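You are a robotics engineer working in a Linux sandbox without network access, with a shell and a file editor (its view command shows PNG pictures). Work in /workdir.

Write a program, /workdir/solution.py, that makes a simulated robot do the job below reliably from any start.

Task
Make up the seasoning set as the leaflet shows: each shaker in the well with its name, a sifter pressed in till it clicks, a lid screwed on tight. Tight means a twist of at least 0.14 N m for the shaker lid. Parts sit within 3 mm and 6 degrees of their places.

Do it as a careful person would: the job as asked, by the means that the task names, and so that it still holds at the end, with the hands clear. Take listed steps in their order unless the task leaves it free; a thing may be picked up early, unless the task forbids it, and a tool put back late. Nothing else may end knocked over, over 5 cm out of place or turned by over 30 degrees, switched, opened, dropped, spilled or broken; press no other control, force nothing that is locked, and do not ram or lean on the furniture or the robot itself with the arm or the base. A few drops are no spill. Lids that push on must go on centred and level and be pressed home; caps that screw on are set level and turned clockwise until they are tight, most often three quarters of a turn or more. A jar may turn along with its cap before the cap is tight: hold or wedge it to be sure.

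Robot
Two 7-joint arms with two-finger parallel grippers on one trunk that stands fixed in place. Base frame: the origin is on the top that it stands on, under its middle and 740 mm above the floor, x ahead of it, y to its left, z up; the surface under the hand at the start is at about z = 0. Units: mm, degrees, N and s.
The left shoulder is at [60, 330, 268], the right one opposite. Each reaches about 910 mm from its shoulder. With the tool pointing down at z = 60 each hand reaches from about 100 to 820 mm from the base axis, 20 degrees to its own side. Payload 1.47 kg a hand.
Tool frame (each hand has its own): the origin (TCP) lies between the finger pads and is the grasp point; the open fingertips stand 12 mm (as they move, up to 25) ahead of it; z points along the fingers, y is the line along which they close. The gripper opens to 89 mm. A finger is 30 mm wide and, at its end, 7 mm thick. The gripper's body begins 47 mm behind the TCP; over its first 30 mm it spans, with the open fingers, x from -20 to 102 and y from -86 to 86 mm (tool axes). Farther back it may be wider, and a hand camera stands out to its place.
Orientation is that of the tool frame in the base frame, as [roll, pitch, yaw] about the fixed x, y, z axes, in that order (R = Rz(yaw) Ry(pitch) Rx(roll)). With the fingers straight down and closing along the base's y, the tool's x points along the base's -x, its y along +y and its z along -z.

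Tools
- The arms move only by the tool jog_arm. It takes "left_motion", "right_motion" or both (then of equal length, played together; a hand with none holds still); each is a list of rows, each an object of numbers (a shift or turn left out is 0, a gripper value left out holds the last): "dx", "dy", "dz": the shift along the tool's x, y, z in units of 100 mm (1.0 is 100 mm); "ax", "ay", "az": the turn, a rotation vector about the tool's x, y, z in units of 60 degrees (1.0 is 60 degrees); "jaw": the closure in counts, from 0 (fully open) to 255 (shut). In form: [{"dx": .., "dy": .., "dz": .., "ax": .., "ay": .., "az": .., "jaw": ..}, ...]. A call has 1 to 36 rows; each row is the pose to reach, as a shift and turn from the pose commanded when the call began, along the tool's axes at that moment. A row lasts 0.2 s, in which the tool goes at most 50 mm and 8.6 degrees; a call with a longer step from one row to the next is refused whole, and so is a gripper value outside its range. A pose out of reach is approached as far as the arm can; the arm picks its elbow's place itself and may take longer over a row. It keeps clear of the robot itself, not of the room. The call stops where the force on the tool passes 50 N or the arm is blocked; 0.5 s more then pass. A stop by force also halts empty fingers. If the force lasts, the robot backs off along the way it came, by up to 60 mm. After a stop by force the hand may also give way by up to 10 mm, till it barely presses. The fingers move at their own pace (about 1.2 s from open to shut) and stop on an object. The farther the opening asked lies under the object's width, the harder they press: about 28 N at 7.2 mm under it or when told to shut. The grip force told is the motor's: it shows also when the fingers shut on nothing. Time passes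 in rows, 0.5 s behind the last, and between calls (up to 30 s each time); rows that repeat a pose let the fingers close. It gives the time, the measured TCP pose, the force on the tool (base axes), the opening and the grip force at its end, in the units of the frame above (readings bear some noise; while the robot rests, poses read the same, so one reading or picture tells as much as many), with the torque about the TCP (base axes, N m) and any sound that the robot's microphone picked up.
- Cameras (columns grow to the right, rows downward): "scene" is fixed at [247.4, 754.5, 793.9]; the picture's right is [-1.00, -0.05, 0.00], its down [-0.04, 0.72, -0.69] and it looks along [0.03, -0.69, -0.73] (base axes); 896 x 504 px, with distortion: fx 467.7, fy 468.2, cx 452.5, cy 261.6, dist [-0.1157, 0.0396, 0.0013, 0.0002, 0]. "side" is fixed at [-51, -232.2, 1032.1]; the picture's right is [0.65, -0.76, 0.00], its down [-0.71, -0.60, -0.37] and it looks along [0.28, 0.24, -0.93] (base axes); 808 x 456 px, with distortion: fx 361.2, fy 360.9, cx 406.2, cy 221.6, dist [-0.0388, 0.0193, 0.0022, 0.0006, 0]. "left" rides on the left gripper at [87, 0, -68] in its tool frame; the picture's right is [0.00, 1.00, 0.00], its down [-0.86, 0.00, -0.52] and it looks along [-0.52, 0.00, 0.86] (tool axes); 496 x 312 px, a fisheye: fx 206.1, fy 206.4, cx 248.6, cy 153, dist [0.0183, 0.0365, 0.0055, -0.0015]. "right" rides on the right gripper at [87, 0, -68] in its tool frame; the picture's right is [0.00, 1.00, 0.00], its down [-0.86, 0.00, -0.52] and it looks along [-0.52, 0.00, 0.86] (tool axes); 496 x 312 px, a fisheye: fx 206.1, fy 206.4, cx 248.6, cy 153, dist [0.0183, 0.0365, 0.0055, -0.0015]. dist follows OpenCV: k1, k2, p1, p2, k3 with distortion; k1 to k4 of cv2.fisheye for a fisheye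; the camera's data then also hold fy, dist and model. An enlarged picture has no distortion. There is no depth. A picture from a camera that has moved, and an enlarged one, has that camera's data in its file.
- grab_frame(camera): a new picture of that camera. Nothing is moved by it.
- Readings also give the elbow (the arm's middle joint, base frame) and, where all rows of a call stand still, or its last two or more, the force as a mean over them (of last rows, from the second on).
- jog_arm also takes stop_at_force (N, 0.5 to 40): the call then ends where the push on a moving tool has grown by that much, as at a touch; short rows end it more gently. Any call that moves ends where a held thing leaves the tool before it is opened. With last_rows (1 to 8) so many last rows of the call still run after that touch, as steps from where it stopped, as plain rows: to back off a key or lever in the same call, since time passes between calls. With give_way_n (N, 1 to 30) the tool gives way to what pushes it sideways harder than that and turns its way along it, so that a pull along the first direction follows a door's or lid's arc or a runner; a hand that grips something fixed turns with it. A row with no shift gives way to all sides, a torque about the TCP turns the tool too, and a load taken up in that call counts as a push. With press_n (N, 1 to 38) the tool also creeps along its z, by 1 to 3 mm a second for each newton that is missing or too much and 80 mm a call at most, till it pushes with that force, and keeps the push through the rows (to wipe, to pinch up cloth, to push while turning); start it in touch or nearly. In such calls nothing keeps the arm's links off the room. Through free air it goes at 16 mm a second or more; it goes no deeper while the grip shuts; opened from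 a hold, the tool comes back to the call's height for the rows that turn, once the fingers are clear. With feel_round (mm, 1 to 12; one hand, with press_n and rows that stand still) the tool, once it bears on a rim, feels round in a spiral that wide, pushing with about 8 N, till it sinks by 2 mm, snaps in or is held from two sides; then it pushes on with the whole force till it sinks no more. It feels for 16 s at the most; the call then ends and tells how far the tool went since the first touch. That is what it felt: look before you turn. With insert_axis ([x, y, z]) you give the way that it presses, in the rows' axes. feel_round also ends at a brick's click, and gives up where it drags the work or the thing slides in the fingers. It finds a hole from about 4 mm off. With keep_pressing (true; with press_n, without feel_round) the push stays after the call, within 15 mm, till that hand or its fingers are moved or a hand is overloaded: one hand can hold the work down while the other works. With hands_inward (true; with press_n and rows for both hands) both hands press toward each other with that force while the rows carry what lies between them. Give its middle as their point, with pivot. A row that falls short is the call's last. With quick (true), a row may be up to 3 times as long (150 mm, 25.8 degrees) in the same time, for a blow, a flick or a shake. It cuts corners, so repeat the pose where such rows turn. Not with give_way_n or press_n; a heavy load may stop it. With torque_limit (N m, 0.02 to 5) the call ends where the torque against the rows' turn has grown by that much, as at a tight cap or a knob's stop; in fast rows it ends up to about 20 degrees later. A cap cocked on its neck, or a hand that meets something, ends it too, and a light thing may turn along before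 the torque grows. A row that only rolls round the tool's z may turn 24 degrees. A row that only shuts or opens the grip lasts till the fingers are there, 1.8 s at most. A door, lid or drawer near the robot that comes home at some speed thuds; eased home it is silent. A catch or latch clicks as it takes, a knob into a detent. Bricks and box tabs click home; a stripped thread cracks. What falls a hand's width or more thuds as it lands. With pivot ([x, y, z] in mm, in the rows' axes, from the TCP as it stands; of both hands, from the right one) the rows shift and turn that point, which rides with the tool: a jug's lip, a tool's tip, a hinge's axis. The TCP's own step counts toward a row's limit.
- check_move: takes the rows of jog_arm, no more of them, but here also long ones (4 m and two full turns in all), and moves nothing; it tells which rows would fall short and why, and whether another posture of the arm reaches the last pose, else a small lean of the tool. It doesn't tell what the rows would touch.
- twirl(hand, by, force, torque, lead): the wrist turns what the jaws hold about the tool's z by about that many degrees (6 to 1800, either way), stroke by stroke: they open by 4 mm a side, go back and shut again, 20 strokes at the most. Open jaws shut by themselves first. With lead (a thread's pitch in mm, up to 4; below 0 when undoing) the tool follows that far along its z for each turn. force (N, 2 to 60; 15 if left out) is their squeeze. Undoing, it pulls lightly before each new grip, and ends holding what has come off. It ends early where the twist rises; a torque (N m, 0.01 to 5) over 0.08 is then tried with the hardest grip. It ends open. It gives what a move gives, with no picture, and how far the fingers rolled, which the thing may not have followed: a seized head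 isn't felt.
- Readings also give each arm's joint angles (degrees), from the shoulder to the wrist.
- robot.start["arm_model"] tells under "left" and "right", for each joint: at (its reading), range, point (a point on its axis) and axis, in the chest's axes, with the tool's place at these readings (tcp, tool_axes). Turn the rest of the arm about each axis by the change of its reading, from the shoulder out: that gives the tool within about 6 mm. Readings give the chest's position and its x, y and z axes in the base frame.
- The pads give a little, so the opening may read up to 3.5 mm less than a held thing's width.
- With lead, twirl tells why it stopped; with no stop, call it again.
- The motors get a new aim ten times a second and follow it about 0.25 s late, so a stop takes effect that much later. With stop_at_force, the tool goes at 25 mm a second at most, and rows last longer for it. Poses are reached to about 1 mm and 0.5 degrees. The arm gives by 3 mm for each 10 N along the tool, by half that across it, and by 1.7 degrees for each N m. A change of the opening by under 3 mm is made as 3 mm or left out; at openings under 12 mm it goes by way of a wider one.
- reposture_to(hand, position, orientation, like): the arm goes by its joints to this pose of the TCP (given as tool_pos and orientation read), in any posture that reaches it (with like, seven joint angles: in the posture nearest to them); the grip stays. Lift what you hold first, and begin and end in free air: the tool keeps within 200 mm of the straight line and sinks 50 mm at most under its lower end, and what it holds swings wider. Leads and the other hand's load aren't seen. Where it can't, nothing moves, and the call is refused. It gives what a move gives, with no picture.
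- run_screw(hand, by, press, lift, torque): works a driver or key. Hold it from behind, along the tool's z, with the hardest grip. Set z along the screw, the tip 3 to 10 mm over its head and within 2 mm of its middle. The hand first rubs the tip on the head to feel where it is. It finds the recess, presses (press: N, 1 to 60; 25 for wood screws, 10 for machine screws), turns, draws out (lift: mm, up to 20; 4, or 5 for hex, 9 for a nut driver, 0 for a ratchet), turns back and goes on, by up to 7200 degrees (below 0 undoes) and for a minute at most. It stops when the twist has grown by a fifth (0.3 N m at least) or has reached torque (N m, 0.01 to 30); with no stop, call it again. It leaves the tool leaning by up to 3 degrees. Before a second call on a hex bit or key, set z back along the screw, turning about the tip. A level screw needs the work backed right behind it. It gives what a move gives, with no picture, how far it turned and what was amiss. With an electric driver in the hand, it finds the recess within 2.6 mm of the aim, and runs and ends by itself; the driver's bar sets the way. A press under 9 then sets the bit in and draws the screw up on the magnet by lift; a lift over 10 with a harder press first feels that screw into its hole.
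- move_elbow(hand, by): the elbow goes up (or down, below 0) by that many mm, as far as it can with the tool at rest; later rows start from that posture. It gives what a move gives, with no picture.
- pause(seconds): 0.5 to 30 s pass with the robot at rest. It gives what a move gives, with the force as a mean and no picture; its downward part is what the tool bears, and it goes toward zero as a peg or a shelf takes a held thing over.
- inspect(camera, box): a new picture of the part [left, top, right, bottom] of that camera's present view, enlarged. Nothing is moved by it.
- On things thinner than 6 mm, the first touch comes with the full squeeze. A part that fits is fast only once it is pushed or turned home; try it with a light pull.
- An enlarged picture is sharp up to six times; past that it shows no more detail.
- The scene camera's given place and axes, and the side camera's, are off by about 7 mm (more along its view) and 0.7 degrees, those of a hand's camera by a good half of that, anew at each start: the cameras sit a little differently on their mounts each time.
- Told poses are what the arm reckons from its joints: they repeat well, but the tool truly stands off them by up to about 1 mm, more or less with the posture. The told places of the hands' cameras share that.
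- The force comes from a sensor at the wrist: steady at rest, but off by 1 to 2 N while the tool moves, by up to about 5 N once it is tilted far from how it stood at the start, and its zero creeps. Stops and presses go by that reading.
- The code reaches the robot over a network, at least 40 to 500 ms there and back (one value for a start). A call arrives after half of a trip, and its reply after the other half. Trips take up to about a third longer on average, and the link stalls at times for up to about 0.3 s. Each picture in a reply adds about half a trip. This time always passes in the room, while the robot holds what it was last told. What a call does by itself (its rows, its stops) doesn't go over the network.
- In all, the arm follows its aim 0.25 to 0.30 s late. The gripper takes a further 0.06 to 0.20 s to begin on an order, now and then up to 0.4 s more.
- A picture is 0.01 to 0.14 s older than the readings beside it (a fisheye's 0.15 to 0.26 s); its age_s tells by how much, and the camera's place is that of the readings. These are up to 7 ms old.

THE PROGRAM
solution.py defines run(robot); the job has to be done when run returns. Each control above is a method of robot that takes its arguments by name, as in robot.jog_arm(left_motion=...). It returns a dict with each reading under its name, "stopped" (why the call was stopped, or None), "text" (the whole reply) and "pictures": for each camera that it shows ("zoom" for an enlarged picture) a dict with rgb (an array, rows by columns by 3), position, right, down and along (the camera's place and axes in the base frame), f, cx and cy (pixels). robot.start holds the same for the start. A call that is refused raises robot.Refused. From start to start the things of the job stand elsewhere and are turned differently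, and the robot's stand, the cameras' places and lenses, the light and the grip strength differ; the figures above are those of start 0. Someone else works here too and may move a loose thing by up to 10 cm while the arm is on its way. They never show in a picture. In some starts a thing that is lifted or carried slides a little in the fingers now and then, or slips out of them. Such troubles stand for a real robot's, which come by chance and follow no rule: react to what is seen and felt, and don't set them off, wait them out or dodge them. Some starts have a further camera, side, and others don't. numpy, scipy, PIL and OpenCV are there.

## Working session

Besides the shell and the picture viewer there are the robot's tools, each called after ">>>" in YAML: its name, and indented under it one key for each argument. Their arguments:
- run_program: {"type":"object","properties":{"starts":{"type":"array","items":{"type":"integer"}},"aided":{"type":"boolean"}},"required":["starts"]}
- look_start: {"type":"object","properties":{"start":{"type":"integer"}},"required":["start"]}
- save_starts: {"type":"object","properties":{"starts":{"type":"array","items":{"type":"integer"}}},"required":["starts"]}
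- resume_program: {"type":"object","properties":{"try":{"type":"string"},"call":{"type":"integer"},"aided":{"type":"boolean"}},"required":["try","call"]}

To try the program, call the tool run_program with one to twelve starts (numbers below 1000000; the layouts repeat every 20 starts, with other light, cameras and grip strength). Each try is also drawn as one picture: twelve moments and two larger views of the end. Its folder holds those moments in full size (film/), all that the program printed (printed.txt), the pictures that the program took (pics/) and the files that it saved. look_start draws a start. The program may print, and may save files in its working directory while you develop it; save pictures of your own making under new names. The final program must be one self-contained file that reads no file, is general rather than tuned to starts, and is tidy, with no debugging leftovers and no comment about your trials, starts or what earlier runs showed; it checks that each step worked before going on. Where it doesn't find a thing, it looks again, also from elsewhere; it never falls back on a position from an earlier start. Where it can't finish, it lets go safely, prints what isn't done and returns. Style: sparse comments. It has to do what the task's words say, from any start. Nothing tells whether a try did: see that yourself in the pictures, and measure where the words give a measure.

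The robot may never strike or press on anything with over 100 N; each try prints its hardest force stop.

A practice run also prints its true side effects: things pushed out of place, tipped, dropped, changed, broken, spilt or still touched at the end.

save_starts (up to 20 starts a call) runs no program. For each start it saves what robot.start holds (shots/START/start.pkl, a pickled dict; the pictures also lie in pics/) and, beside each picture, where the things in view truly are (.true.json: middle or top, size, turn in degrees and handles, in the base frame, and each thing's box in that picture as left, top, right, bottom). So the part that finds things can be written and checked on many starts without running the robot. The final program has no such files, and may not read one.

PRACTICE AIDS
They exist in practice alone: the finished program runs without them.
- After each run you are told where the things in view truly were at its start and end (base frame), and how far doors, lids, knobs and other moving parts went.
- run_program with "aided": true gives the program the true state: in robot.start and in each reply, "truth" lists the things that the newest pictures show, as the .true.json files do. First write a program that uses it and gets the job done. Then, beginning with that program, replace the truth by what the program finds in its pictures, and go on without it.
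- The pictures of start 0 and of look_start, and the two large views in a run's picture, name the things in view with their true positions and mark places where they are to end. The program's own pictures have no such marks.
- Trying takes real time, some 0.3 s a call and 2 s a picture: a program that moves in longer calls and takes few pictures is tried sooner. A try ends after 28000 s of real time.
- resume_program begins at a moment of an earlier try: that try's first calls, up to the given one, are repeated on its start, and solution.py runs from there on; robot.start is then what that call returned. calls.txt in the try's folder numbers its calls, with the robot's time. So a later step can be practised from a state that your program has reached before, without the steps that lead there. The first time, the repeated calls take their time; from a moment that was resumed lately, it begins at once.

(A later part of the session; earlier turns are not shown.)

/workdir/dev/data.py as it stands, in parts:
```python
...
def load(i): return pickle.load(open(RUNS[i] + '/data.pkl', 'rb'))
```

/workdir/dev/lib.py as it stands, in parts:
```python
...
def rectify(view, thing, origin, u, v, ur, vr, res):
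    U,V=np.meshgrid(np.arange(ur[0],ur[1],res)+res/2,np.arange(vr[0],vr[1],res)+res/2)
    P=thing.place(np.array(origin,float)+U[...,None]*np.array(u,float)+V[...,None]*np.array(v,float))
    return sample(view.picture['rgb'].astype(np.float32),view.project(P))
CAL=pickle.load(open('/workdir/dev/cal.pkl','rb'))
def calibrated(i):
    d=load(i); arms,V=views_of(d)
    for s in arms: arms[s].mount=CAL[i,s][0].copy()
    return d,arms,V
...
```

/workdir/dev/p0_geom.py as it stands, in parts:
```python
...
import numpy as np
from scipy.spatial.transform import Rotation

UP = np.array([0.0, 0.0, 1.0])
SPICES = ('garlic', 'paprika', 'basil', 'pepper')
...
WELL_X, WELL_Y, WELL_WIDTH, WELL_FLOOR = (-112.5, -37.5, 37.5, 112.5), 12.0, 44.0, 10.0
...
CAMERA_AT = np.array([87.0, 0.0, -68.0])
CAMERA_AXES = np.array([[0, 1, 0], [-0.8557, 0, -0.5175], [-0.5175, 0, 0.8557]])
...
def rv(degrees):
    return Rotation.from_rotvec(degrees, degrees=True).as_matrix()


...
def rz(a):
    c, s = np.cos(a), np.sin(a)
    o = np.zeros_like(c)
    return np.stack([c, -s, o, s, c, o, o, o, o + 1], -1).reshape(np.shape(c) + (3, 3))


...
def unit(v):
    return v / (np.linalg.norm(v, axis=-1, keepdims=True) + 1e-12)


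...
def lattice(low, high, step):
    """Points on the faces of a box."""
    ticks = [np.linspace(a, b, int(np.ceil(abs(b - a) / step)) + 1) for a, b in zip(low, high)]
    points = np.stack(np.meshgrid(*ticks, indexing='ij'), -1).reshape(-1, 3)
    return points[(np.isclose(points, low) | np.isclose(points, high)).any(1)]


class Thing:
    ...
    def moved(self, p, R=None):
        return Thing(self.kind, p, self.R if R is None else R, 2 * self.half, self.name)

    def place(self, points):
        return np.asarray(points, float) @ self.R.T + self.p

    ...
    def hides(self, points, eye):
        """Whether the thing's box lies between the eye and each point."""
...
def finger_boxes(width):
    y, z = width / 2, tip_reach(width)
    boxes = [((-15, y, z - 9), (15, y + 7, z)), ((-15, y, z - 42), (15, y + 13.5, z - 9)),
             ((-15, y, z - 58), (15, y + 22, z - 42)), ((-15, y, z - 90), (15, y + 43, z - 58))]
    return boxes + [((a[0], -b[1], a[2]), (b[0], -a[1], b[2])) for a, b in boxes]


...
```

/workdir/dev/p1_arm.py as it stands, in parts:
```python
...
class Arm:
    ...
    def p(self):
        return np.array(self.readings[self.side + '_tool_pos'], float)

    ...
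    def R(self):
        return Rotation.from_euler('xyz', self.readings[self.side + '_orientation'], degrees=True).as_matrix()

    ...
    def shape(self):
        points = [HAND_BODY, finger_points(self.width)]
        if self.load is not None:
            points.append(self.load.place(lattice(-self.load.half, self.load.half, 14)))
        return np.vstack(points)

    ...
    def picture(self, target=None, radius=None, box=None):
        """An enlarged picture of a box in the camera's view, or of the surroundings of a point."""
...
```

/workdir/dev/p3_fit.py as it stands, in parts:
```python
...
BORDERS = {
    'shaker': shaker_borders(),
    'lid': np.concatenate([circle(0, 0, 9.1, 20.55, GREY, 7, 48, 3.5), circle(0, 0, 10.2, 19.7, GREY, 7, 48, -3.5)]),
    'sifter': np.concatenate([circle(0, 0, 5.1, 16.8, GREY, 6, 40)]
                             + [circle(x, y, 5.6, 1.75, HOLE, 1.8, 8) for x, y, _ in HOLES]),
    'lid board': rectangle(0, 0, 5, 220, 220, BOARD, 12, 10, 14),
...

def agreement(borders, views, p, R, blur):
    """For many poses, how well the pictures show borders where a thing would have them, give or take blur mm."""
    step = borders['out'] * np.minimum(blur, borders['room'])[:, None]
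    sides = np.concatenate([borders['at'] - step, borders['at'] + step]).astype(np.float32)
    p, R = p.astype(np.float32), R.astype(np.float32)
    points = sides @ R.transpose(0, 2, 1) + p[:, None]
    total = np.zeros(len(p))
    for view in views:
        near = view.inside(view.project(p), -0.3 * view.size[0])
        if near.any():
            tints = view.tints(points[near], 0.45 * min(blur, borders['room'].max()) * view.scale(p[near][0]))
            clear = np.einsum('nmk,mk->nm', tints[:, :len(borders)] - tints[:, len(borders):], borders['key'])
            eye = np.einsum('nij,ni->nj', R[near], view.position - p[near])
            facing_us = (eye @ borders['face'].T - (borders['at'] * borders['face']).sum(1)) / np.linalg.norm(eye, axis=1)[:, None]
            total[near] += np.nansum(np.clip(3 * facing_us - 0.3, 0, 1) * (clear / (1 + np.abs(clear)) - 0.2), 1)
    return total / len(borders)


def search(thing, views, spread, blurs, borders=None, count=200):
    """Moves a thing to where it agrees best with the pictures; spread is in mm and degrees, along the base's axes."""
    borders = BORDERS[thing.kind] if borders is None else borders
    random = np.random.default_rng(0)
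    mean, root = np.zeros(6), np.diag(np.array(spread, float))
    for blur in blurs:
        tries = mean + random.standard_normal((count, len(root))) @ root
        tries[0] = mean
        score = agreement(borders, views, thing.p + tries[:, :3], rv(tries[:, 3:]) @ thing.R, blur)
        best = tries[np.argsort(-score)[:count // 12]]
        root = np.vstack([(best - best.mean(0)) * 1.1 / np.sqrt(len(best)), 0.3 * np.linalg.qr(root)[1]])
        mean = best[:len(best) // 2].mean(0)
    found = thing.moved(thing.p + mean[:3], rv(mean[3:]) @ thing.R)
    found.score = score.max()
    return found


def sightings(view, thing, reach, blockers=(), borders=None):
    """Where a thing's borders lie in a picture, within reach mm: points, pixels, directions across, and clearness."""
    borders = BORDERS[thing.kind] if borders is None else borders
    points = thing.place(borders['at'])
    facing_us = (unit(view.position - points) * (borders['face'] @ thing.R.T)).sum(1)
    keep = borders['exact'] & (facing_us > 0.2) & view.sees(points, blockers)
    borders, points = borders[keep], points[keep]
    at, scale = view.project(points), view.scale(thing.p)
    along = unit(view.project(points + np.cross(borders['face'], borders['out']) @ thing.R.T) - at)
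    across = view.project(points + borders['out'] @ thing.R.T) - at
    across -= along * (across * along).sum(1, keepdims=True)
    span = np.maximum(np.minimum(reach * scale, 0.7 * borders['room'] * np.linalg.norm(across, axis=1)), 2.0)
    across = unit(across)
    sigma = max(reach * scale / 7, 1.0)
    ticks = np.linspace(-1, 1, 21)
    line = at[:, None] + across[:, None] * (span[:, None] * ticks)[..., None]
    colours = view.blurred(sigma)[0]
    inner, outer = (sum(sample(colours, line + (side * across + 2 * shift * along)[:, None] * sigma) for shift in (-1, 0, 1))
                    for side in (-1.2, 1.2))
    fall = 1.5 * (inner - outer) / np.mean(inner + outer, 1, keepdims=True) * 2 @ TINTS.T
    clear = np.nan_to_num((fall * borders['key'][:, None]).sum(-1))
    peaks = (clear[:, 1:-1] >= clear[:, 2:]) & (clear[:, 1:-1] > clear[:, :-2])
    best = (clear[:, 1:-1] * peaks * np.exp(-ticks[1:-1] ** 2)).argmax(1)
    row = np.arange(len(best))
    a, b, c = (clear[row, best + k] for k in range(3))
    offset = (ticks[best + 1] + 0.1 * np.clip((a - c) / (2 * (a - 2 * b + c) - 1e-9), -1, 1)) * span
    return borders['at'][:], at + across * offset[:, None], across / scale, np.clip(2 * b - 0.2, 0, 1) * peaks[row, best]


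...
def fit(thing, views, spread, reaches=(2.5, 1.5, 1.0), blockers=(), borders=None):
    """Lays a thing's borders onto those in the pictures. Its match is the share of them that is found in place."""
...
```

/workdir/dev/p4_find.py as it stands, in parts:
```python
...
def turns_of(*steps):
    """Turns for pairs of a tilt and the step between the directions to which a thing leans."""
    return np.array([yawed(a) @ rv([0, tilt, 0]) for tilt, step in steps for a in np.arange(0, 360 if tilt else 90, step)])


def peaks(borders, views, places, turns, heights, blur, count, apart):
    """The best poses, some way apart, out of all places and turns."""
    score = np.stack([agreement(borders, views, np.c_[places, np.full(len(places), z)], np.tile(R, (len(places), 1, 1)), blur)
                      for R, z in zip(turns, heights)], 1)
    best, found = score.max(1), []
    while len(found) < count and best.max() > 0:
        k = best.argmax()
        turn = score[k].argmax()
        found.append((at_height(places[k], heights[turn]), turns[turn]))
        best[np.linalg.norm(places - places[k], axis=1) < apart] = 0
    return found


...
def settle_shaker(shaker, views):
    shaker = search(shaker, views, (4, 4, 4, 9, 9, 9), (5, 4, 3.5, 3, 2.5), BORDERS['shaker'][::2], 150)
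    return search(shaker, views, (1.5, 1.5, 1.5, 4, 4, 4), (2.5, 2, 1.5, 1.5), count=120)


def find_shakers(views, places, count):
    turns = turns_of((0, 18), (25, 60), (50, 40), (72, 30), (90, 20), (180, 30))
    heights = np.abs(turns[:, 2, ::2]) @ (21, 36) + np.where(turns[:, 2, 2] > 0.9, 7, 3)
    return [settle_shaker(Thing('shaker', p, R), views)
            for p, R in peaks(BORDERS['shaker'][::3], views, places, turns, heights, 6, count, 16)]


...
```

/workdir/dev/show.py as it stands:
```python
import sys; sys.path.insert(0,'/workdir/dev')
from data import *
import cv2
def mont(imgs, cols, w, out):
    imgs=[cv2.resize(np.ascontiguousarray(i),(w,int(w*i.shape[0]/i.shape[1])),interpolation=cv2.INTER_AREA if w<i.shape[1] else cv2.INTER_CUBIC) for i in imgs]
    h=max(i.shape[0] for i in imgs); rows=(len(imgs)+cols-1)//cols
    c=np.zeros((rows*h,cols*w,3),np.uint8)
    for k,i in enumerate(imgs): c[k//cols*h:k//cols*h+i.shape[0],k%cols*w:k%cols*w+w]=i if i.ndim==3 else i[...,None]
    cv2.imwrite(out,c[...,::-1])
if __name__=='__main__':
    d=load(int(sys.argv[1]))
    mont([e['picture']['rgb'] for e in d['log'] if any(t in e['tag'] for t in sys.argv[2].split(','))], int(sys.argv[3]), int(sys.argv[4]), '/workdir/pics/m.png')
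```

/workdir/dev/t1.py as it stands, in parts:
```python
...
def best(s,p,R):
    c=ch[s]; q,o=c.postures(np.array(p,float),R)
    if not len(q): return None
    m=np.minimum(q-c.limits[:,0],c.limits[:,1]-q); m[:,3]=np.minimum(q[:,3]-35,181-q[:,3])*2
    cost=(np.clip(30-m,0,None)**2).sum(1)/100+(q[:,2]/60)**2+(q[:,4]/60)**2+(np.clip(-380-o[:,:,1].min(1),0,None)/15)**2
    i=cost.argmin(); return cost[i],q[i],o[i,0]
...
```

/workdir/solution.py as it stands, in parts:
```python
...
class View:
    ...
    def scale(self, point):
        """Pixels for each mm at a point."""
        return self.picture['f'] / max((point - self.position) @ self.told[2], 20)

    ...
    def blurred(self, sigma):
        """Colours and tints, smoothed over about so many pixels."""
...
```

```bash
cd /workdir/dev && cat > p2_view.py <<'E'
# ---------------------------------------------------------------- pictures

# Pictures are judged by three tints, from log colour: lightness, greyness (against wood) and greenness.
TINTS = np.array([[1 / 3, 1 / 3, 1 / 3], [-1, 0, 1], [-0.5, 1, -0.5]], np.float32)


class View:
    """A hand camera's enlarged picture; its pose follows the arm's present estimate of the camera's mount."""

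    def __init__(self, picture, arm, width):
        self.picture, self.arm = picture, arm
        self.told = np.array([picture['right'], picture['down'], picture['along']], float)
        self.size = np.array(picture['rgb'].shape[1::-1])
        self.colours = [cv2.GaussianBlur(picture['rgb'].astype(np.float32), (0, 0), 0.7) + 4]
        for _ in range(5):
            self.colours.append(cv2.pyrDown(self.colours[-1]))
        self.tinted = [np.log(level) @ TINTS.T for level in self.colours]
        tool = self.told.T @ CAMERA_AXES
        tcp = picture['position'] - tool @ CAMERA_AT
        self.fingers = [Thing('finger', tcp + tool @ np.add(a, b) / 2, tool, np.subtract(b, a) + 3)
                        for a, b in finger_boxes(width)]

    @property
    def position(self):
        return self.picture['position'] + self.arm.mount[:3] @ self.told

    @property
    def matrix(self):
        pic = self.picture
        lens = np.array([[pic['f'], 0, pic['cx']], [0, pic['f'], pic['cy']], [0, 0, 1]])
        return lens @ rv(self.arm.mount[3:]) @ self.told

    def project(self, points):
        return flatten((points - self.position) @ self.matrix.T)

    def scale(self, point):
        """Pixels for each mm at a point."""
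        return self.picture['f'] / max((point - self.position) @ self.told[2], 20)

    def inside(self, pixels, border=2):
        return ((pixels > border) & (pixels < self.size - 1 - border)).all(-1)

    def sees(self, points, blockers=()):
        seen = self.inside(self.project(points))
        for thing in (*self.fingers, *blockers):
            seen &= ~thing.hides(points, self.position)
        return seen


def flatten(rays):
    return rays[..., :2] / np.maximum(rays[..., 2:], 1)


def sample(levels, pixels, sigma):
    """A picture's values at some pixels, smoothed over about sigma pixels; NaN outside it."""
    level = int(np.clip(round(np.log2(sigma / 0.8)), 0, len(levels) - 1))
    where = (pixels.reshape(-1, 2) / 2 ** level).astype(np.float32)
    table = np.concatenate([where, np.zeros((256 - len(where) % 256, 2), np.float32)]).reshape(-1, 256, 2)
    values = cv2.remap(levels[level], table, None, cv2.INTER_LINEAR, borderValue=(np.nan,) * 4)
    return values.reshape(-1, 3)[:len(where)].reshape(pixels.shape[:-1] + (3,))
E
python3 - <<'E'
s=open('p3_fit.py').read()
a=s.index("def agreement"); b=s.index("def search")
s=s[:a]+'''def agreement(borders, views, p, R, blur):
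    """For many poses, how well the pictures show borders where a thing would have them, give or take blur mm."""
    blur = min(blur, borders['room'].max())
    step = borders['out'] * np.minimum(blur, borders['room'])[:, None]
    sides = np.concatenate([borders['at'] - step, borders['at'] + step]).astype(np.float32)
    sides = np.c_[sides, np.ones(len(sides), np.float32)]
    total = np.zeros(len(p))
    for view in views:
        near = view.inside(view.project(p), -np.linalg.norm(step + borders['at'], axis=1).max() * view.scale(p.mean(0)))
        if not near.any():
            continue
        away = p[near] - view.position
        poses = (view.matrix @ np.concatenate([R[near], away[..., None]], 2)).astype(np.float32)
        u, v, depth = (poses[:, k] @ sides.T for k in range(3))
        depth = np.maximum(depth, 1)
        tints = sample(view.tinted, np.stack([u / depth, v / depth], -1), 0.45 * blur * view.scale(p[near].mean(0)))
        fall = tints[:, :len(borders)] - tints[:, len(borders):]
        clear = sum(fall[..., k] * borders['key'][:, k] for k in range(3))
        eye = -np.einsum('nij,ni->nj', R[near], away).astype(np.float32)
        shown = (eye @ borders['face'].T - (borders['at'] * borders['face']).sum(1)) / np.linalg.norm(eye, axis=1)[:, None]
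        total[near] += np.nansum(np.clip(3 * shown - 0.3, 0, 1) * (clear / (1 + np.abs(clear)) - 0.15), 1)
    return total / len(borders)


'''+s[b:]
s=s.replace('''    sigma = max(reach * scale / 7, 1.0)''','''    sigma = max(reach * scale / 8, 1.0)''')
s=s.replace('''    colours = view.blurred(sigma)[0]
    inner, outer = (sum(sample(colours, line + (side * across + 2 * shift * along)[:, None] * sigma) for shift in (-1, 0, 1))
                    for side in (-1.2, 1.2))
    fall = 1.5 * (inner - outer) / np.mean(inner + outer, 1, keepdims=True) * 2 @ TINTS.T''','''    inner, outer = (sum(sample(view.colours, line + (side * across + shift * along)[:, None] * sigma, sigma)
                        for shift in (-2, 0, 2)) for side in (-1.2, 1.2))
    fall = 3 * (inner - outer) / np.mean(inner + outer, 1, keepdims=True) @ TINTS.T''')
open('p3_fit.py','w').write(s)
s=open('p4_find.py').read()
s=s.replace("while len(found) < count and best.max() > 0:","while len(found) < count and best.max() > -np.inf:").replace("< apart] = 0","< apart] = -np.inf")
a=s.index("def find_shakers"); b=s.index("DISC =")
s=s[:a]+'''def liveliest(views, places, share):
    """The places around which the pictures look least like plain wood."""
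    ball = 20 * unit(lattice((-1, -1, -1), (1, 1, 1), 1)) + np.c_[places, np.full(len(places), 40)][:, None]
    spread = np.array([sample(view.tinted, view.project(ball), 2 * view.scale(ball.mean((0, 1))))[..., 1].std(1) for view in views])
    mean = np.nansum(spread, 0) / (np.isfinite(spread).sum(0) + 0.3)
    return places[mean >= np.quantile(mean, 1 - share)]


def find_shakers(views, places, count):
    turns = turns_of((0, 18), (25, 60), (50, 40), (72, 30), (90, 20), (180, 30))
    heights = np.abs(turns[:, 2, ::2]) @ (21, 36) + np.where(turns[:, 2, 2] > 0.9, 8, 2)
    broad = BORDERS['shaker'][BORDERS['shaker']['room'] > 2][::2]
    places = liveliest(views, places, min(500 / len(places), 1))
    return [settle_shaker(Thing('shaker', p, R), views) for p, R in peaks(broad, views, places, turns, heights, 5, count, 16)]


def lettering(view, thing, middle, right, up, width, height):
    """The dark print in a field on a thing, cut to its extent; None where the field is not in sight."""
    u, v = np.meshgrid(np.linspace(-0.5, 0.5, 160), np.linspace(0.5, -0.5, 48))
    points = thing.place(middle + u[..., None] * width * np.array(right) + v[..., None] * height * np.array(up))
    if not view.sees(points).all():
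        return None
    light = sample(view.tinted, view.project(points), 0.7)[..., 0]
    return cut(cv2.morphologyEx(light, cv2.MORPH_BLACKHAT, np.ones((23, 13))))


def cut(ink):
    ink = np.clip(ink / (np.percentile(ink, 95) + 1e-6), 0, 1)
    rows, columns = (np.flatnonzero(np.percentile(ink, 85, axis) > 0.5) for axis in (1, 0))
    if len(rows) < 5 or len(columns) < 20:
        return np.zeros(64 * 12)
    ink = cv2.resize(ink[rows[0]:rows[-1] + 1, columns[0]:columns[-1] + 1].astype(np.float32), (64, 12), interpolation=cv2.INTER_AREA)
    ink = cv2.GaussianBlur(ink, (0, 0), 0.9).ravel()
    return unit(ink - ink.mean())


def written(word):
    page = np.zeros((90, 60 * len(word)), np.uint8)
    return cut(cv2.putText(page, word.upper(), (10, 70), cv2.FONT_HERSHEY_SIMPLEX, 2, 255, 8)[np.ix_(page.any(1), page.any(0))])


WORDS = np.array([written(word) for word in SPICES])


def read_label(shaker, views):
    """How like each spice's name the labels in sight are."""
    total, weight = np.zeros(len(SPICES)), 1e-6
    for view, turn in itertools.product(views, rz(np.arange(4) * np.pi / 2)):
        side = shaker.moved(shaker.p, shaker.R @ turn)
        shown = unit(view.position - side.place([21, 0, 4])) @ side.R[:, 0]
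        ink = lettering(view, side, (21.2, 0, 4.15), (0, 1, 0), UP, 30.5, 9.5) if shown > 0.25 else None
        if ink is not None:
            total, weight = total + shown ** 2 * WORDS @ ink, weight + shown ** 2
    return total / weight


def read_wells(block, views):
    """The number of the well for each spice."""
    inks = [[lettering(view, block, (x, -30, 15), (1, 0, 0), (0, 1, 0), 66, 22) for view in views] for x in WELL_X]
    likeness = [sum((WORDS @ ink for ink in well if ink is not None), np.zeros(len(SPICES))) for well in inks]
    return {SPICES[spice]: well for well, spice in zip(*linear_sum_assignment(likeness, maximize=True))}, np.array(likeness)


'''+s[b:]
open('p4_find.py','w').write(s)
s=open('p0_geom.py').read()
s=s.replace("from scipy.spatial","from scipy.optimize import linear_sum_assignment\nfrom scipy.spatial")
open('p0_geom.py','w').write(s)
s=open('lib.py').read()
s=s.replace("sample(view.picture['rgb'].astype(np.float32),view.project(P))","sample(view.colours,view.project(P),0.7)")
open('lib.py','w').write(s)
E
cat > t_read.py <<'E'
from lib import *
S=pickle.load(open('shakers.pkl','rb')); M=[]; W=[]
for i in range(20):
    d,arms,V=calibrated(i)
    for k,n in enumerate(SPICES):
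        vs=[v for v in V if v.tag==n+' shaker']; f=fit(Thing('shaker',*S[i,n]),vs,(3,3,3,5,5,5))
        for g in ([vs[0]],[vs[1]],vs):
            r=read_label(f,g); M.append((k,len(g),r[k],r[k]-np.delete(r,k).max(),f.match))
    b=Thing('block',*CAL[i,'left'][1:]); vs=[v for v in V if v.tag=='block' and v.side=='left']
    o,L=read_wells(b,vs[1:2]); W.append([L[k,k]-np.delete(L[k],k).max() for k in range(4)])
M=np.array(M)
for k in range(4):
    for n in (1,2): m=M[(M[:,0]==k)&(M[:,1]==n)]; print(SPICES[k],n,'own',np.percentile(m[:,2],[0,10,50]),'margin',np.percentile(m[:,3],[0,10,50]),'match',np.percentile(m[:,4],[0,50]))
print('wells',np.min(W,0),np.median(W,0))
E
(OMP_NUM_THREADS=1 python3 t_find.py shakers > /tmp/a.txt 2>&1 & OMP_NUM_THREADS=1 python3 t_read.py > /tmp/b.txt 2>&1; wait); cat /tmp/a.txt /tmp/b.txt
```

```text
 0  PA0.90 PA0.90 pa0.62 PE0.58 GA0.52 PE0.42 BA0.31 ga0.30 pa0.25 GA0.08 3s
 1  PE0.94 PA0.88 GA0.82 BA0.68 PE0.53 PA0.48 PE0.48 PA0.47 PA0.42 pa0.23 2s
 2  PA0.79 PA0.76 PE0.73 PE0.73 BA0.70 GA0.48 ba0.26 BA0.16 pa0.15 pa0.13 3s
 3  PA0.92 PE0.68 BA0.65 GA0.61 PA0.45 BA0.34 GA0.32 pa0.32 ba0.28 ga0.15 3s
 4  PA0.77 PA0.77 PE0.61 BA0.59 BA0.56 GA0.47 PE0.39 GA0.33 GA0.29 ba0.20 3s
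 5  PE0.62 PA0.50 PE0.50 BA0.49 PE0.41 GA0.34 GA0.32 GA0.32 PA0.17 ba0.03 2s
 6  BA0.60 PE0.57 GA0.52 GA0.52 PE0.50 PA0.45 BA0.41 PA0.32 GA0.29 pa0.09 3s
 7  PA0.72 BA0.68 PE0.66 PE0.65 BA0.65 PA0.60 PE0.40 PA0.25 GA0.24 pe-0.05 3s
 8  BA0.96 PA0.80 GA0.68 BA0.44 ga0.41 PE0.40 ba0.37 ba0.26 BA0.25 ga-0.01 2s
 9  BA0.74 PE0.71 GA0.61 PA0.55 PA0.55 PA0.55 PE0.38 BA0.37 GA0.33 ba-0.03 3s
10  PA0.74 PA0.64 PE0.59 BA0.53 BA0.50 PE0.46 pa0.32 GA0.30 pa0.18 BA0.16 2s
11  PE0.77 BA0.68 BA0.67 GA0.60 PA0.60 PA0.59 ba0.30 ga0.15 pa0.11 pa0.10 2s
12  BA0.65 BA0.55 PE0.53 GA0.52 PE0.52 BA0.50 PA0.46 PA0.45 PA0.42 pe-0.04 2s
13  BA0.90 BA0.90 PE0.80 PA0.58 PA0.58 BA0.56 PE0.50 GA0.36 pe0.20 pa0.10 2s
14  PA0.90 PE0.69 PE0.69 GA0.55 PA0.53 GA0.52 PA0.45 BA0.42 BA0.33 pa0.18 3s
15  PA0.86 PA0.85 BA0.67 BA0.66 PA0.56 PA0.54 BA0.38 PE0.32 GA0.21 ga-0.00 2s
16  PE0.90 PE0.89 BA0.83 PA0.76 PA0.73 GA0.48 BA0.39 pe0.23 ga0.08 pa0.06 3s
17  PE0.60 PA0.60 PE0.56 PA0.47 PA0.44 BA0.33 BA0.32 pa0.30 GA0.29 pe0.22 3s
18  PA1.05 PA0.99 BA0.78 PE0.78 BA0.77 GA0.75 PE0.72 GA0.62 PE0.55 pa0.17 3s
19  BA0.74 PA0.64 BA0.59 PA0.55 PE0.44 BA0.43 PE0.38 PA0.33 GA0.29 GA0.29 2s
garlic 1 own [0.28 0.64 0.7 ] margin [0.2  0.57 0.61] match [0.73 0.86]
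garlic 2 own [0.49 0.65 0.7 ] margin [0.49 0.58 0.62] match [0.73 0.86]
paprika 1 own [0.44 0.45 0.47] margin [0.29 0.3  0.32] match [0.7  0.91]
paprika 2 own [0.45 0.45 0.47] margin [0.3  0.31 0.32] match [0.7  0.91]
basil 1 own [0.   0.22 0.25] margin [-0.07 -0.05 -0.  ] match [0.75 0.91]
basil 2 own [0.21 0.22 0.25] margin [-0.06 -0.04 -0.01] match [0.75 0.91]
pepper 1 own [0.57 0.61 0.67] margin [0.26 0.28 0.32] match [0.8  0.91]
pepper 2 own [0.61 0.62 0.68] margin [0.27 0.28 0.33] match [0.8  0.91]
wells [0.71 0.33 0.13 0.22] [0.75 0.38 0.16 0.41]
```

```bash
cd /workdir/dev && wc -l p*.py && cat p0_geom.py p1_arm.py
```

```text
  167 p0_geom.py
  216 p1_arm.py
   60 p2_view.py
  186 p3_fit.py
  133 p4_find.py
  762 total
"""Makes up the seasoning set: shakers into their wells, sifters pressed in, lids screwed on."""
import itertools

import cv2
import numpy as np
from scipy.optimize import linear_sum_assignment
from scipy.spatial.transform import Rotation

UP = np.array([0.0, 0.0, 1.0])
SPICES = ('garlic', 'paprika', 'basil', 'pepper')

# Sizes in mm. A thing's frame has its origin in the middle and z along its axis.
SIZE = {'shaker': (42, 42, 72), 'sifter': (34, 34, 11), 'lid': (42, 42, 20), 'block': (304, 96, 30),
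        'leaflet': (420, 4, 297), 'lid board': (220, 220, 10), 'shaker board': (190, 190, 10)}
WELL_X, WELL_Y, WELL_WIDTH, WELL_FLOOR = (-112.5, -37.5, 37.5, 112.5), 12.0, 44.0, 10.0
BOARD_TOP = 10.0
LEAFLET_LEAN = 27.0
NECK_TOP = WELL_FLOOR + 72
SIFTER_TOP = NECK_TOP + 4
LID_TOP = NECK_TOP + 8
THREAD_PITCH, LID_TORQUE = 4.0, 0.25

CAMERA_AT = np.array([87.0, 0.0, -68.0])
CAMERA_AXES = np.array([[0, 1, 0], [-0.8557, 0, -0.5175], [-0.5175, 0, 0.8557]])
OPEN = 89.0


class Trouble(Exception):
    """A step did not work out."""


# ---------------------------------------------------------------- geometry

def rv(degrees):
    return Rotation.from_rotvec(degrees, degrees=True).as_matrix()


def rotvec(R):
    return Rotation.from_matrix(R).as_rotvec(degrees=True)


def ry(a):
    c, s = np.cos(a), np.sin(a)
    o = np.zeros_like(c)
    return np.stack([c, o, s, o, o + 1, o, -s, o, c], -1).reshape(np.shape(c) + (3, 3))


def rz(a):
    c, s = np.cos(a), np.sin(a)
    o = np.zeros_like(c)
    return np.stack([c, -s, o, s, c, o, o, o, o + 1], -1).reshape(np.shape(c) + (3, 3))


def yawed(degrees):
    return rz(np.radians(degrees))


def wrap(angle, period=360):
    return (angle + period / 2) % period - period / 2


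def unit(v):
    return v / (np.linalg.norm(v, axis=-1, keepdims=True) + 1e-12)


def bearing(v):
    return np.degrees(np.arctan2(v[1], v[0]))


def at_height(p, z):
    return np.array([p[0], p[1], z], float)


def lean_of(axis):
    """The rotation vector that takes the vertical to an axis."""
    across = np.cross(UP, axis)
    return unit(across) * np.degrees(np.arctan2(np.linalg.norm(across), axis[2]))


def facing(heading, pitch=0.0):
    """Fingers down, the camera's side toward heading; pitch swings the fingers to that side."""
    return yawed(heading) @ np.diag([1.0, -1, -1]) @ ry(np.radians(pitch))


def heading_and_lean(R):
    lean = lean_of(-R[:, 2])
    return bearing(rv(-lean) @ R[:, 0]), lean


def lattice(low, high, step):
    """Points on the faces of a box."""
    ticks = [np.linspace(a, b, int(np.ceil(abs(b - a) / step)) + 1) for a, b in zip(low, high)]
    points = np.stack(np.meshgrid(*ticks, indexing='ij'), -1).reshape(-1, 3)
    return points[(np.isclose(points, low) | np.isclose(points, high)).any(1)]


class Thing:
    def __init__(self, kind, p, R=np.eye(3), size=None, name=None):
        self.kind, self.name = kind, name or kind
        self.p, self.R = np.array(p, float), np.array(R, float)
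        self.half = np.array(SIZE[kind] if size is None else size, float) / 2
        self.score = self.match = 0.0

    def moved(self, p, R=None):
        return Thing(self.kind, p, self.R if R is None else R, 2 * self.half, self.name)

    def place(self, points):
        return np.asarray(points, float) @ self.R.T + self.p

    @property
    def tilt(self):
        return np.degrees(np.arccos(np.clip(self.R[2, 2], -1, 1)))

    @property
    def yaw(self):
        return bearing(self.R[:, 0])

    def distance(self, points):
        """Signed distance of points from the thing."""
        local = (points - self.p) @ self.R
        if self.kind in ('sifter', 'lid', 'post'):
            return box_distance(np.stack([np.hypot(local[..., 0], local[..., 1]), local[..., 2]], -1), self.half[1:])
        return box_distance(local, self.half)

    def hides(self, points, eye):
        """Whether the thing's box lies between the eye and each point."""
        start, way = (eye - self.p) @ self.R, (points - eye) @ self.R
        way = np.where(np.abs(way) < 1e-6, 1e-6, way)
        a, b = (-self.half - start) / way, (self.half - start) / way
        enter, leave = np.minimum(a, b).max(-1), np.maximum(a, b).min(-1)
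        return (enter < leave) & (enter < 0.99) & (leave > 0)


def box_distance(local, half):
    out = np.abs(local) - half
    return np.linalg.norm(np.maximum(out, 0), axis=-1) + np.minimum(out.max(-1), 0)


def tip_reach(width):
    """How far the fingertips stand ahead of the TCP: the fingers swing on 55 mm links."""
    return np.sqrt(55 ** 2 - (width / 2 - 9) ** 2) - 30


def finger_boxes(width):
    y, z = width / 2, tip_reach(width)
    boxes = [((-15, y, z - 9), (15, y + 7, z)), ((-15, y, z - 42), (15, y + 13.5, z - 9)),
             ((-15, y, z - 58), (15, y + 22, z - 42)), ((-15, y, z - 90), (15, y + 43, z - 58))]
    return boxes + [((a[0], -b[1], a[2]), (b[0], -a[1], b[2])) for a, b in boxes]


HAND_BODY = np.vstack([lattice(*box, 22) for box in (
    ((-22, -52, -77), (22, 52, -47)), ((-42, -55, -150), (42, 55, -77)), ((-68, -25, -170), (-42, 25, -95)),
    ((66, -20, -92), (104, 20, -47)), ((42, -10, -125), (66, 10, -75)), ((-48, -48, -290), (48, 48, -150)))])


def finger_points(width):
    return np.vstack([lattice(*box, 8 if box[1][2] > 0 else 16) for box in finger_boxes(width)])


def gap(points, obstacles):
    """The least distance of some points from a list of things."""
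    low, high = points.min(0), points.max(0)
    near = [t for t in obstacles
            if np.linalg.norm(np.maximum(np.maximum(low - t.p, t.p - high), 0)) < np.linalg.norm(t.half) + 40]
    return min([40.0] + [t.distance(points).min() for t in near])


# ---------------------------------------------------------------- arms

class Chain:
    """Closed-form kinematics of one arm, from the model that the robot tells."""

    def __init__(self, model, chest):
        points = np.array(model['point'] + [model['tcp']], float)
        axes = np.array(model['axis'], float)
        for j, angle in enumerate(model['at']):
            back = rv(-angle * axes[j] / np.linalg.norm(axes[j]))
            points[j + 1:] = (points[j + 1:] - points[j]) @ back.T + points[j]
            axes[j + 1:] = axes[j + 1:] @ back.T
        self.sign = np.sign(axes[:, 1] + axes[:, 2])
        self.limits = np.array(model['range'], float)
        self.shoulder = points[0] + chest
        self.upper, self.fore, self.hand = np.diff(points[[0, 3, 5, 7]], axis=0) * [1, 0, 1]

    def postures(self, p, R):
        """All postures (degrees) that reach a pose, with the points that outline their elbows."""
        q7 = np.radians(np.arange(-174.0, 175, 2))
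        R6 = R @ np.diag([-1.0, -1, 1]) @ rz(-q7)
        reach = p - R6 @ self.hand - self.shoulder
        a, b = np.linalg.norm(self.upper), np.linalg.norm(self.fore)
        with np.errstate(invalid='ignore'):
            bend = np.arccos(((reach ** 2).sum(1) - a * a - b * b) / (2 * a * b))
            q4 = bend + np.arctan2(*self.upper[::2]) - np.arctan2(*self.fore[::2])
            v = ry(-q4) @ self.upper + self.fore
            u = np.einsum('nji,nj->ni', R6, reach)
            q5 = np.arcsin(-u[:, 1] / v[:, 0])
        q4, q7, u, v, R6 = (np.concatenate([x, x]) for x in (q4, q7, u, v, R6))
        q5 = np.r_[q5, np.pi - q5]
        q6 = np.arctan2(v[:, 0] * np.cos(q5), v[:, 2]) - np.arctan2(u[:, 0], u[:, 2])
        R4 = R6 @ ry(-q6) @ rz(-q5)
        R3 = R4 @ ry(-q4)
        q1 = np.arctan2(R3[:, 1, 2], R3[:, 0, 2])
        q2 = np.arccos(np.clip(R3[:, 2, 2], -1, 1))
        q3 = np.arctan2(R3[:, 2, 1], -R3[:, 2, 0])
        q = np.degrees(np.c_[q1, q2, q3, q4, q5, q6, q7])
        q = np.r_[q, q * [1, -1, 1, 1, 1, 1, 1] + [180, 0, 180, 0, 0, 0, 0]] * self.sign
        q[:, [0, 2, 4, 5]] = wrap(q[:, [0, 2, 4, 5]])
        elbow = self.shoulder + R3 @ self.upper
        outline = np.stack([elbow, elbow - R3[:, :, 0] * self.upper[0], elbow + R4[:, :, 0] * self.fore[0]], 1)
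        outline = np.r_[outline, outline]
        ok = ((q > self.limits[:, 0]) & (q < self.limits[:, 1])).all(1)
        return q[ok], outline[ok]

    def rated(self, p, R):
        """Postures for a pose and their costs: elbow up and clear of the side wall, joints off their ends."""
        q, outline = self.postures(p, R)
        margin = np.minimum(q - self.limits[:, 0], self.limits[:, 1] - q)
        margin[:, 3] = 2 * np.minimum(q[:, 3] - 30, margin[:, 3])
        sideways = np.abs((outline[:, 0] - self.shoulder) @ unit(np.cross(UP, p - self.shoulder)))
        outward = -outline[:, :, 1].min(1) - 330
        cost = ((np.clip(30 - margin, 0, None) ** 2).sum(1) / 100 + (sideways / 130) ** 2
                + (q[:, 2] / 120) ** 2 + (q[:, 4] / 120) ** 2 + (np.clip(outward - 45, 0, None) / 15) ** 2)
        ok = (outline[:, 0, 2] > 290) & (outward < 85) & (margin.min(1) > 4)
        return q[ok], cost[ok]

    def strain(self, p, R):
        return min(self.rated(p, R)[1], default=np.inf)

    def follow(self, poses, start=None):
        """The cheapest smooth run of postures through some poses, and its cost."""
        layers = [] if start is None else [(np.array([start]), np.zeros(1), None)]
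        for p, R in poses:
            q, cost = self.rated(p, R)
            if not len(q):
                return None, np.inf
            came = None
            if layers:
                before, spent, _ = layers[-1]
                change = q[:, None] - before
                total = spent + (change ** 2) @ [0.3, 1, 0.3, 1, 1, 1, 0.2] / 40 ** 2
                total += ((change[..., 0] + change[..., 2]) / 40) ** 2
                came = total.argmin(1)
                cost = cost + total.min(1)
            layers.append((q, cost, came))
        index, run = layers[-1][1].argmin(), []
        for q, _, came in layers[::-1][:len(poses)]:
            run.append(q[index])
            index = came[index] if came is not None else 0
        return run[::-1], layers[-1][1].min()


class Arm:
    def __init__(self, robot, side, readings):
        self.robot, self.side, self.readings = robot, side, readings
        self.chain = Chain(robot.start['arm_model'][side], np.array(robot.start['chest position']))
        self.lens = robot.start['pictures'][side]
        self.mount = np.zeros(6)
        self.gain = np.ones(3)
        self.load = None

    @property
    def p(self):
        return np.array(self.readings[self.side + '_tool_pos'], float)

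    @property
    def R(self):
        return Rotation.from_euler('xyz', self.readings[self.side + '_orientation'], degrees=True).as_matrix()

    @property
    def joints(self):
        return np.array(self.readings[self.side + '_joint angles'], float)

    @property
    def width(self):
        return self.readings[self.side + '_gripper_width']

    @property
    def force(self):
        return np.array(self.readings[self.side + '_wrist_force'], float)

    def call(self, control, **arguments):
        try:
            reply = getattr(self.robot, control)(**arguments)
        except self.robot.Refused as refusal:
            raise Trouble(f'{control} was refused: {refusal}')
        self.readings.update(reply)
        return reply

    def rows(self, p, R, step):
        shift, turn = self.R.T @ (p - self.p), rotvec(self.R.T @ R)
        count = int(np.clip(np.ceil(max(np.linalg.norm(shift) / step, np.linalg.norm(turn) / 6)), 1, 36))
        whole = np.r_[shift / 100, turn / 60]
        return [dict(zip(('dx', 'dy', 'dz', 'ax', 'ay', 'az'), (whole * (i + 1) / count).tolist()))
                for i in range(count)]

    def jog(self, rows, **options):
        return self.call('jog_arm', **{self.side + '_motion': rows}, **options)

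    def line(self, p, R=None, step=30.0, **options):
        return self.jog(self.rows(p, self.R if R is None else R, step), **options)

    def grip(self, width):
        return self.jog([{'jaw': float(np.clip(255 * (1 - width / OPEN), 0, 255))}])

    def rest(self):
        return self.call('pause', seconds=0.5)

    def shape(self):
        points = [HAND_BODY, finger_points(self.width)]
        if self.load is not None:
            points.append(self.load.place(lattice(-self.load.half, self.load.half, 14)))
        return np.vstack(points)

    def route(self, p, R, height, arc):
        """Poses from here to a goal: up, across at a height (straight, or round the shoulder), down."""
        shoulder = self.chain.shoulder
        (a0, lean0), (a1, lean1) = heading_and_lean(self.R), heading_and_lean(R)
        out0, out1 = (self.p - shoulder)[:2], (p - shoulder)[:2]
        b0, b1 = bearing(out0), bearing(out1)
        q1, cost = self.chain.rated(p, R)
        guess0, guess1 = (b - self.chain.sign[6] * q[6] for b, q in ((b0, self.joints), (b1, q1[cost.argmin()])))
        a0, a1 = guess0 + wrap(a0 - guess0), guess1 + wrap(a1 - guess1)
        z0, z1 = max(height, self.p[2]), max(height, p[2])
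        count = int(np.ceil(max(np.linalg.norm(out1 - out0) / 130, abs(b1 - b0) / 25, abs(a1 - a0) / 100,
                                np.linalg.norm(lean1 - lean0) / 20, abs(z1 - z0) / 130, 1)))
        poses = [(at_height(self.p, z0), self.R)] if z0 > self.p[2] + 3 else []
        for t in np.arange(1, count + 1) / count:
            out = out0 + t * (out1 - out0)
            if arc:
                radius = (1 - t) * np.linalg.norm(out0) + t * np.linalg.norm(out1)
                out = yawed(b0 + t * (b1 - b0))[:2, 0] * radius
            poses.append((at_height(shoulder[:2] + out, z0 + t * (z1 - z0)),
                          rv(lean0 + t * (lean1 - lean0)) @ facing(a0 + t * (a1 - a0))))
        return poses + [(p, R)] * int(z1 > p[2])

    def route_gap(self, poses, obstacles):
        shape, least = self.shape(), np.inf
        for (p0, R0), (p1, R1) in zip([(self.p, self.R)] + poses, poses):
            turn = rotvec(R0.T @ R1)
            if np.linalg.norm((p1 - p0)[:2]) > 3 or np.linalg.norm(turn) > 3:
                for t in np.linspace(0, 1, 6):
                    least = min(least, gap(shape @ (R0 @ rv(t * turn)).T + p0 + t * (p1 - p0), obstacles))
        return least

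    def travel(self, p, R, obstacles, onward=()):
        """Goes to a pose through free air, arriving in a posture that suits the poses to follow."""
        p = np.array(p, float)
        if self.chain.strain(p, R) == np.inf:
            raise Trouble(f'the {self.side} arm cannot reach {p.round()}')
        lowest, best = min(self.p[2], p[2]), (np.inf, None, None)
        for height in [lowest] + [z for z in (140, 175, 220, 270, 330) if z > lowest + 10]:
            for arc in (True, False):
                poses = self.route(p, R, height, arc)
                run, cost = self.chain.follow(poses + list(onward), self.joints)
                if run is not None and self.route_gap(poses, obstacles) > 16:
                    best = min(best, (cost / len(run) + height / 30, poses, run), key=lambda b: b[0])
            if best[0] < (height + 35) / 30 + 1:
                break
        if best[1] is None:
            raise Trouble(f'the {self.side} arm finds no way to {p.round()}')
        for (point, frame), q in zip(*best[1:]):
            angles = Rotation.from_matrix(frame).as_euler('xyz', degrees=True)
            reply = self.call('reposture_to', hand=self.side, position=point.tolist(),
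                              orientation=angles.tolist(), like=q.tolist())
            if reply['stopped']:
                raise Trouble(reply['stopped'])

    def picture(self, target=None, radius=None, box=None):
        """An enlarged picture of a box in the camera's view, or of the surroundings of a point."""
        if box is None:
            axes = CAMERA_AXES @ self.R.T
            whole = View(dict(self.lens, position=self.p + self.R @ CAMERA_AT,
                              right=axes[0], down=axes[1], along=axes[2]), self, self.width)
            corners = whole.project(target + radius * unit(lattice((-1, -1, -1), (1, 1, 1), 1)))
            middle = (corners.min(0) + corners.max(0)) / 2
            half = np.maximum(np.ptp(corners, axis=0) / 2, 30)
            box = np.clip(np.r_[middle - half, middle + half], 0, np.tile(self.lens['rgb'].shape[1::-1], 2))
            if min(box[2:] - box[:2]) < 20:
                raise Trouble('the place is out of the camera\'s view')
        reply = self.call('inspect', camera=self.side, box=[int(v) for v in box])
        return View(reply['pictures']['zoom'], self, self.width)
```

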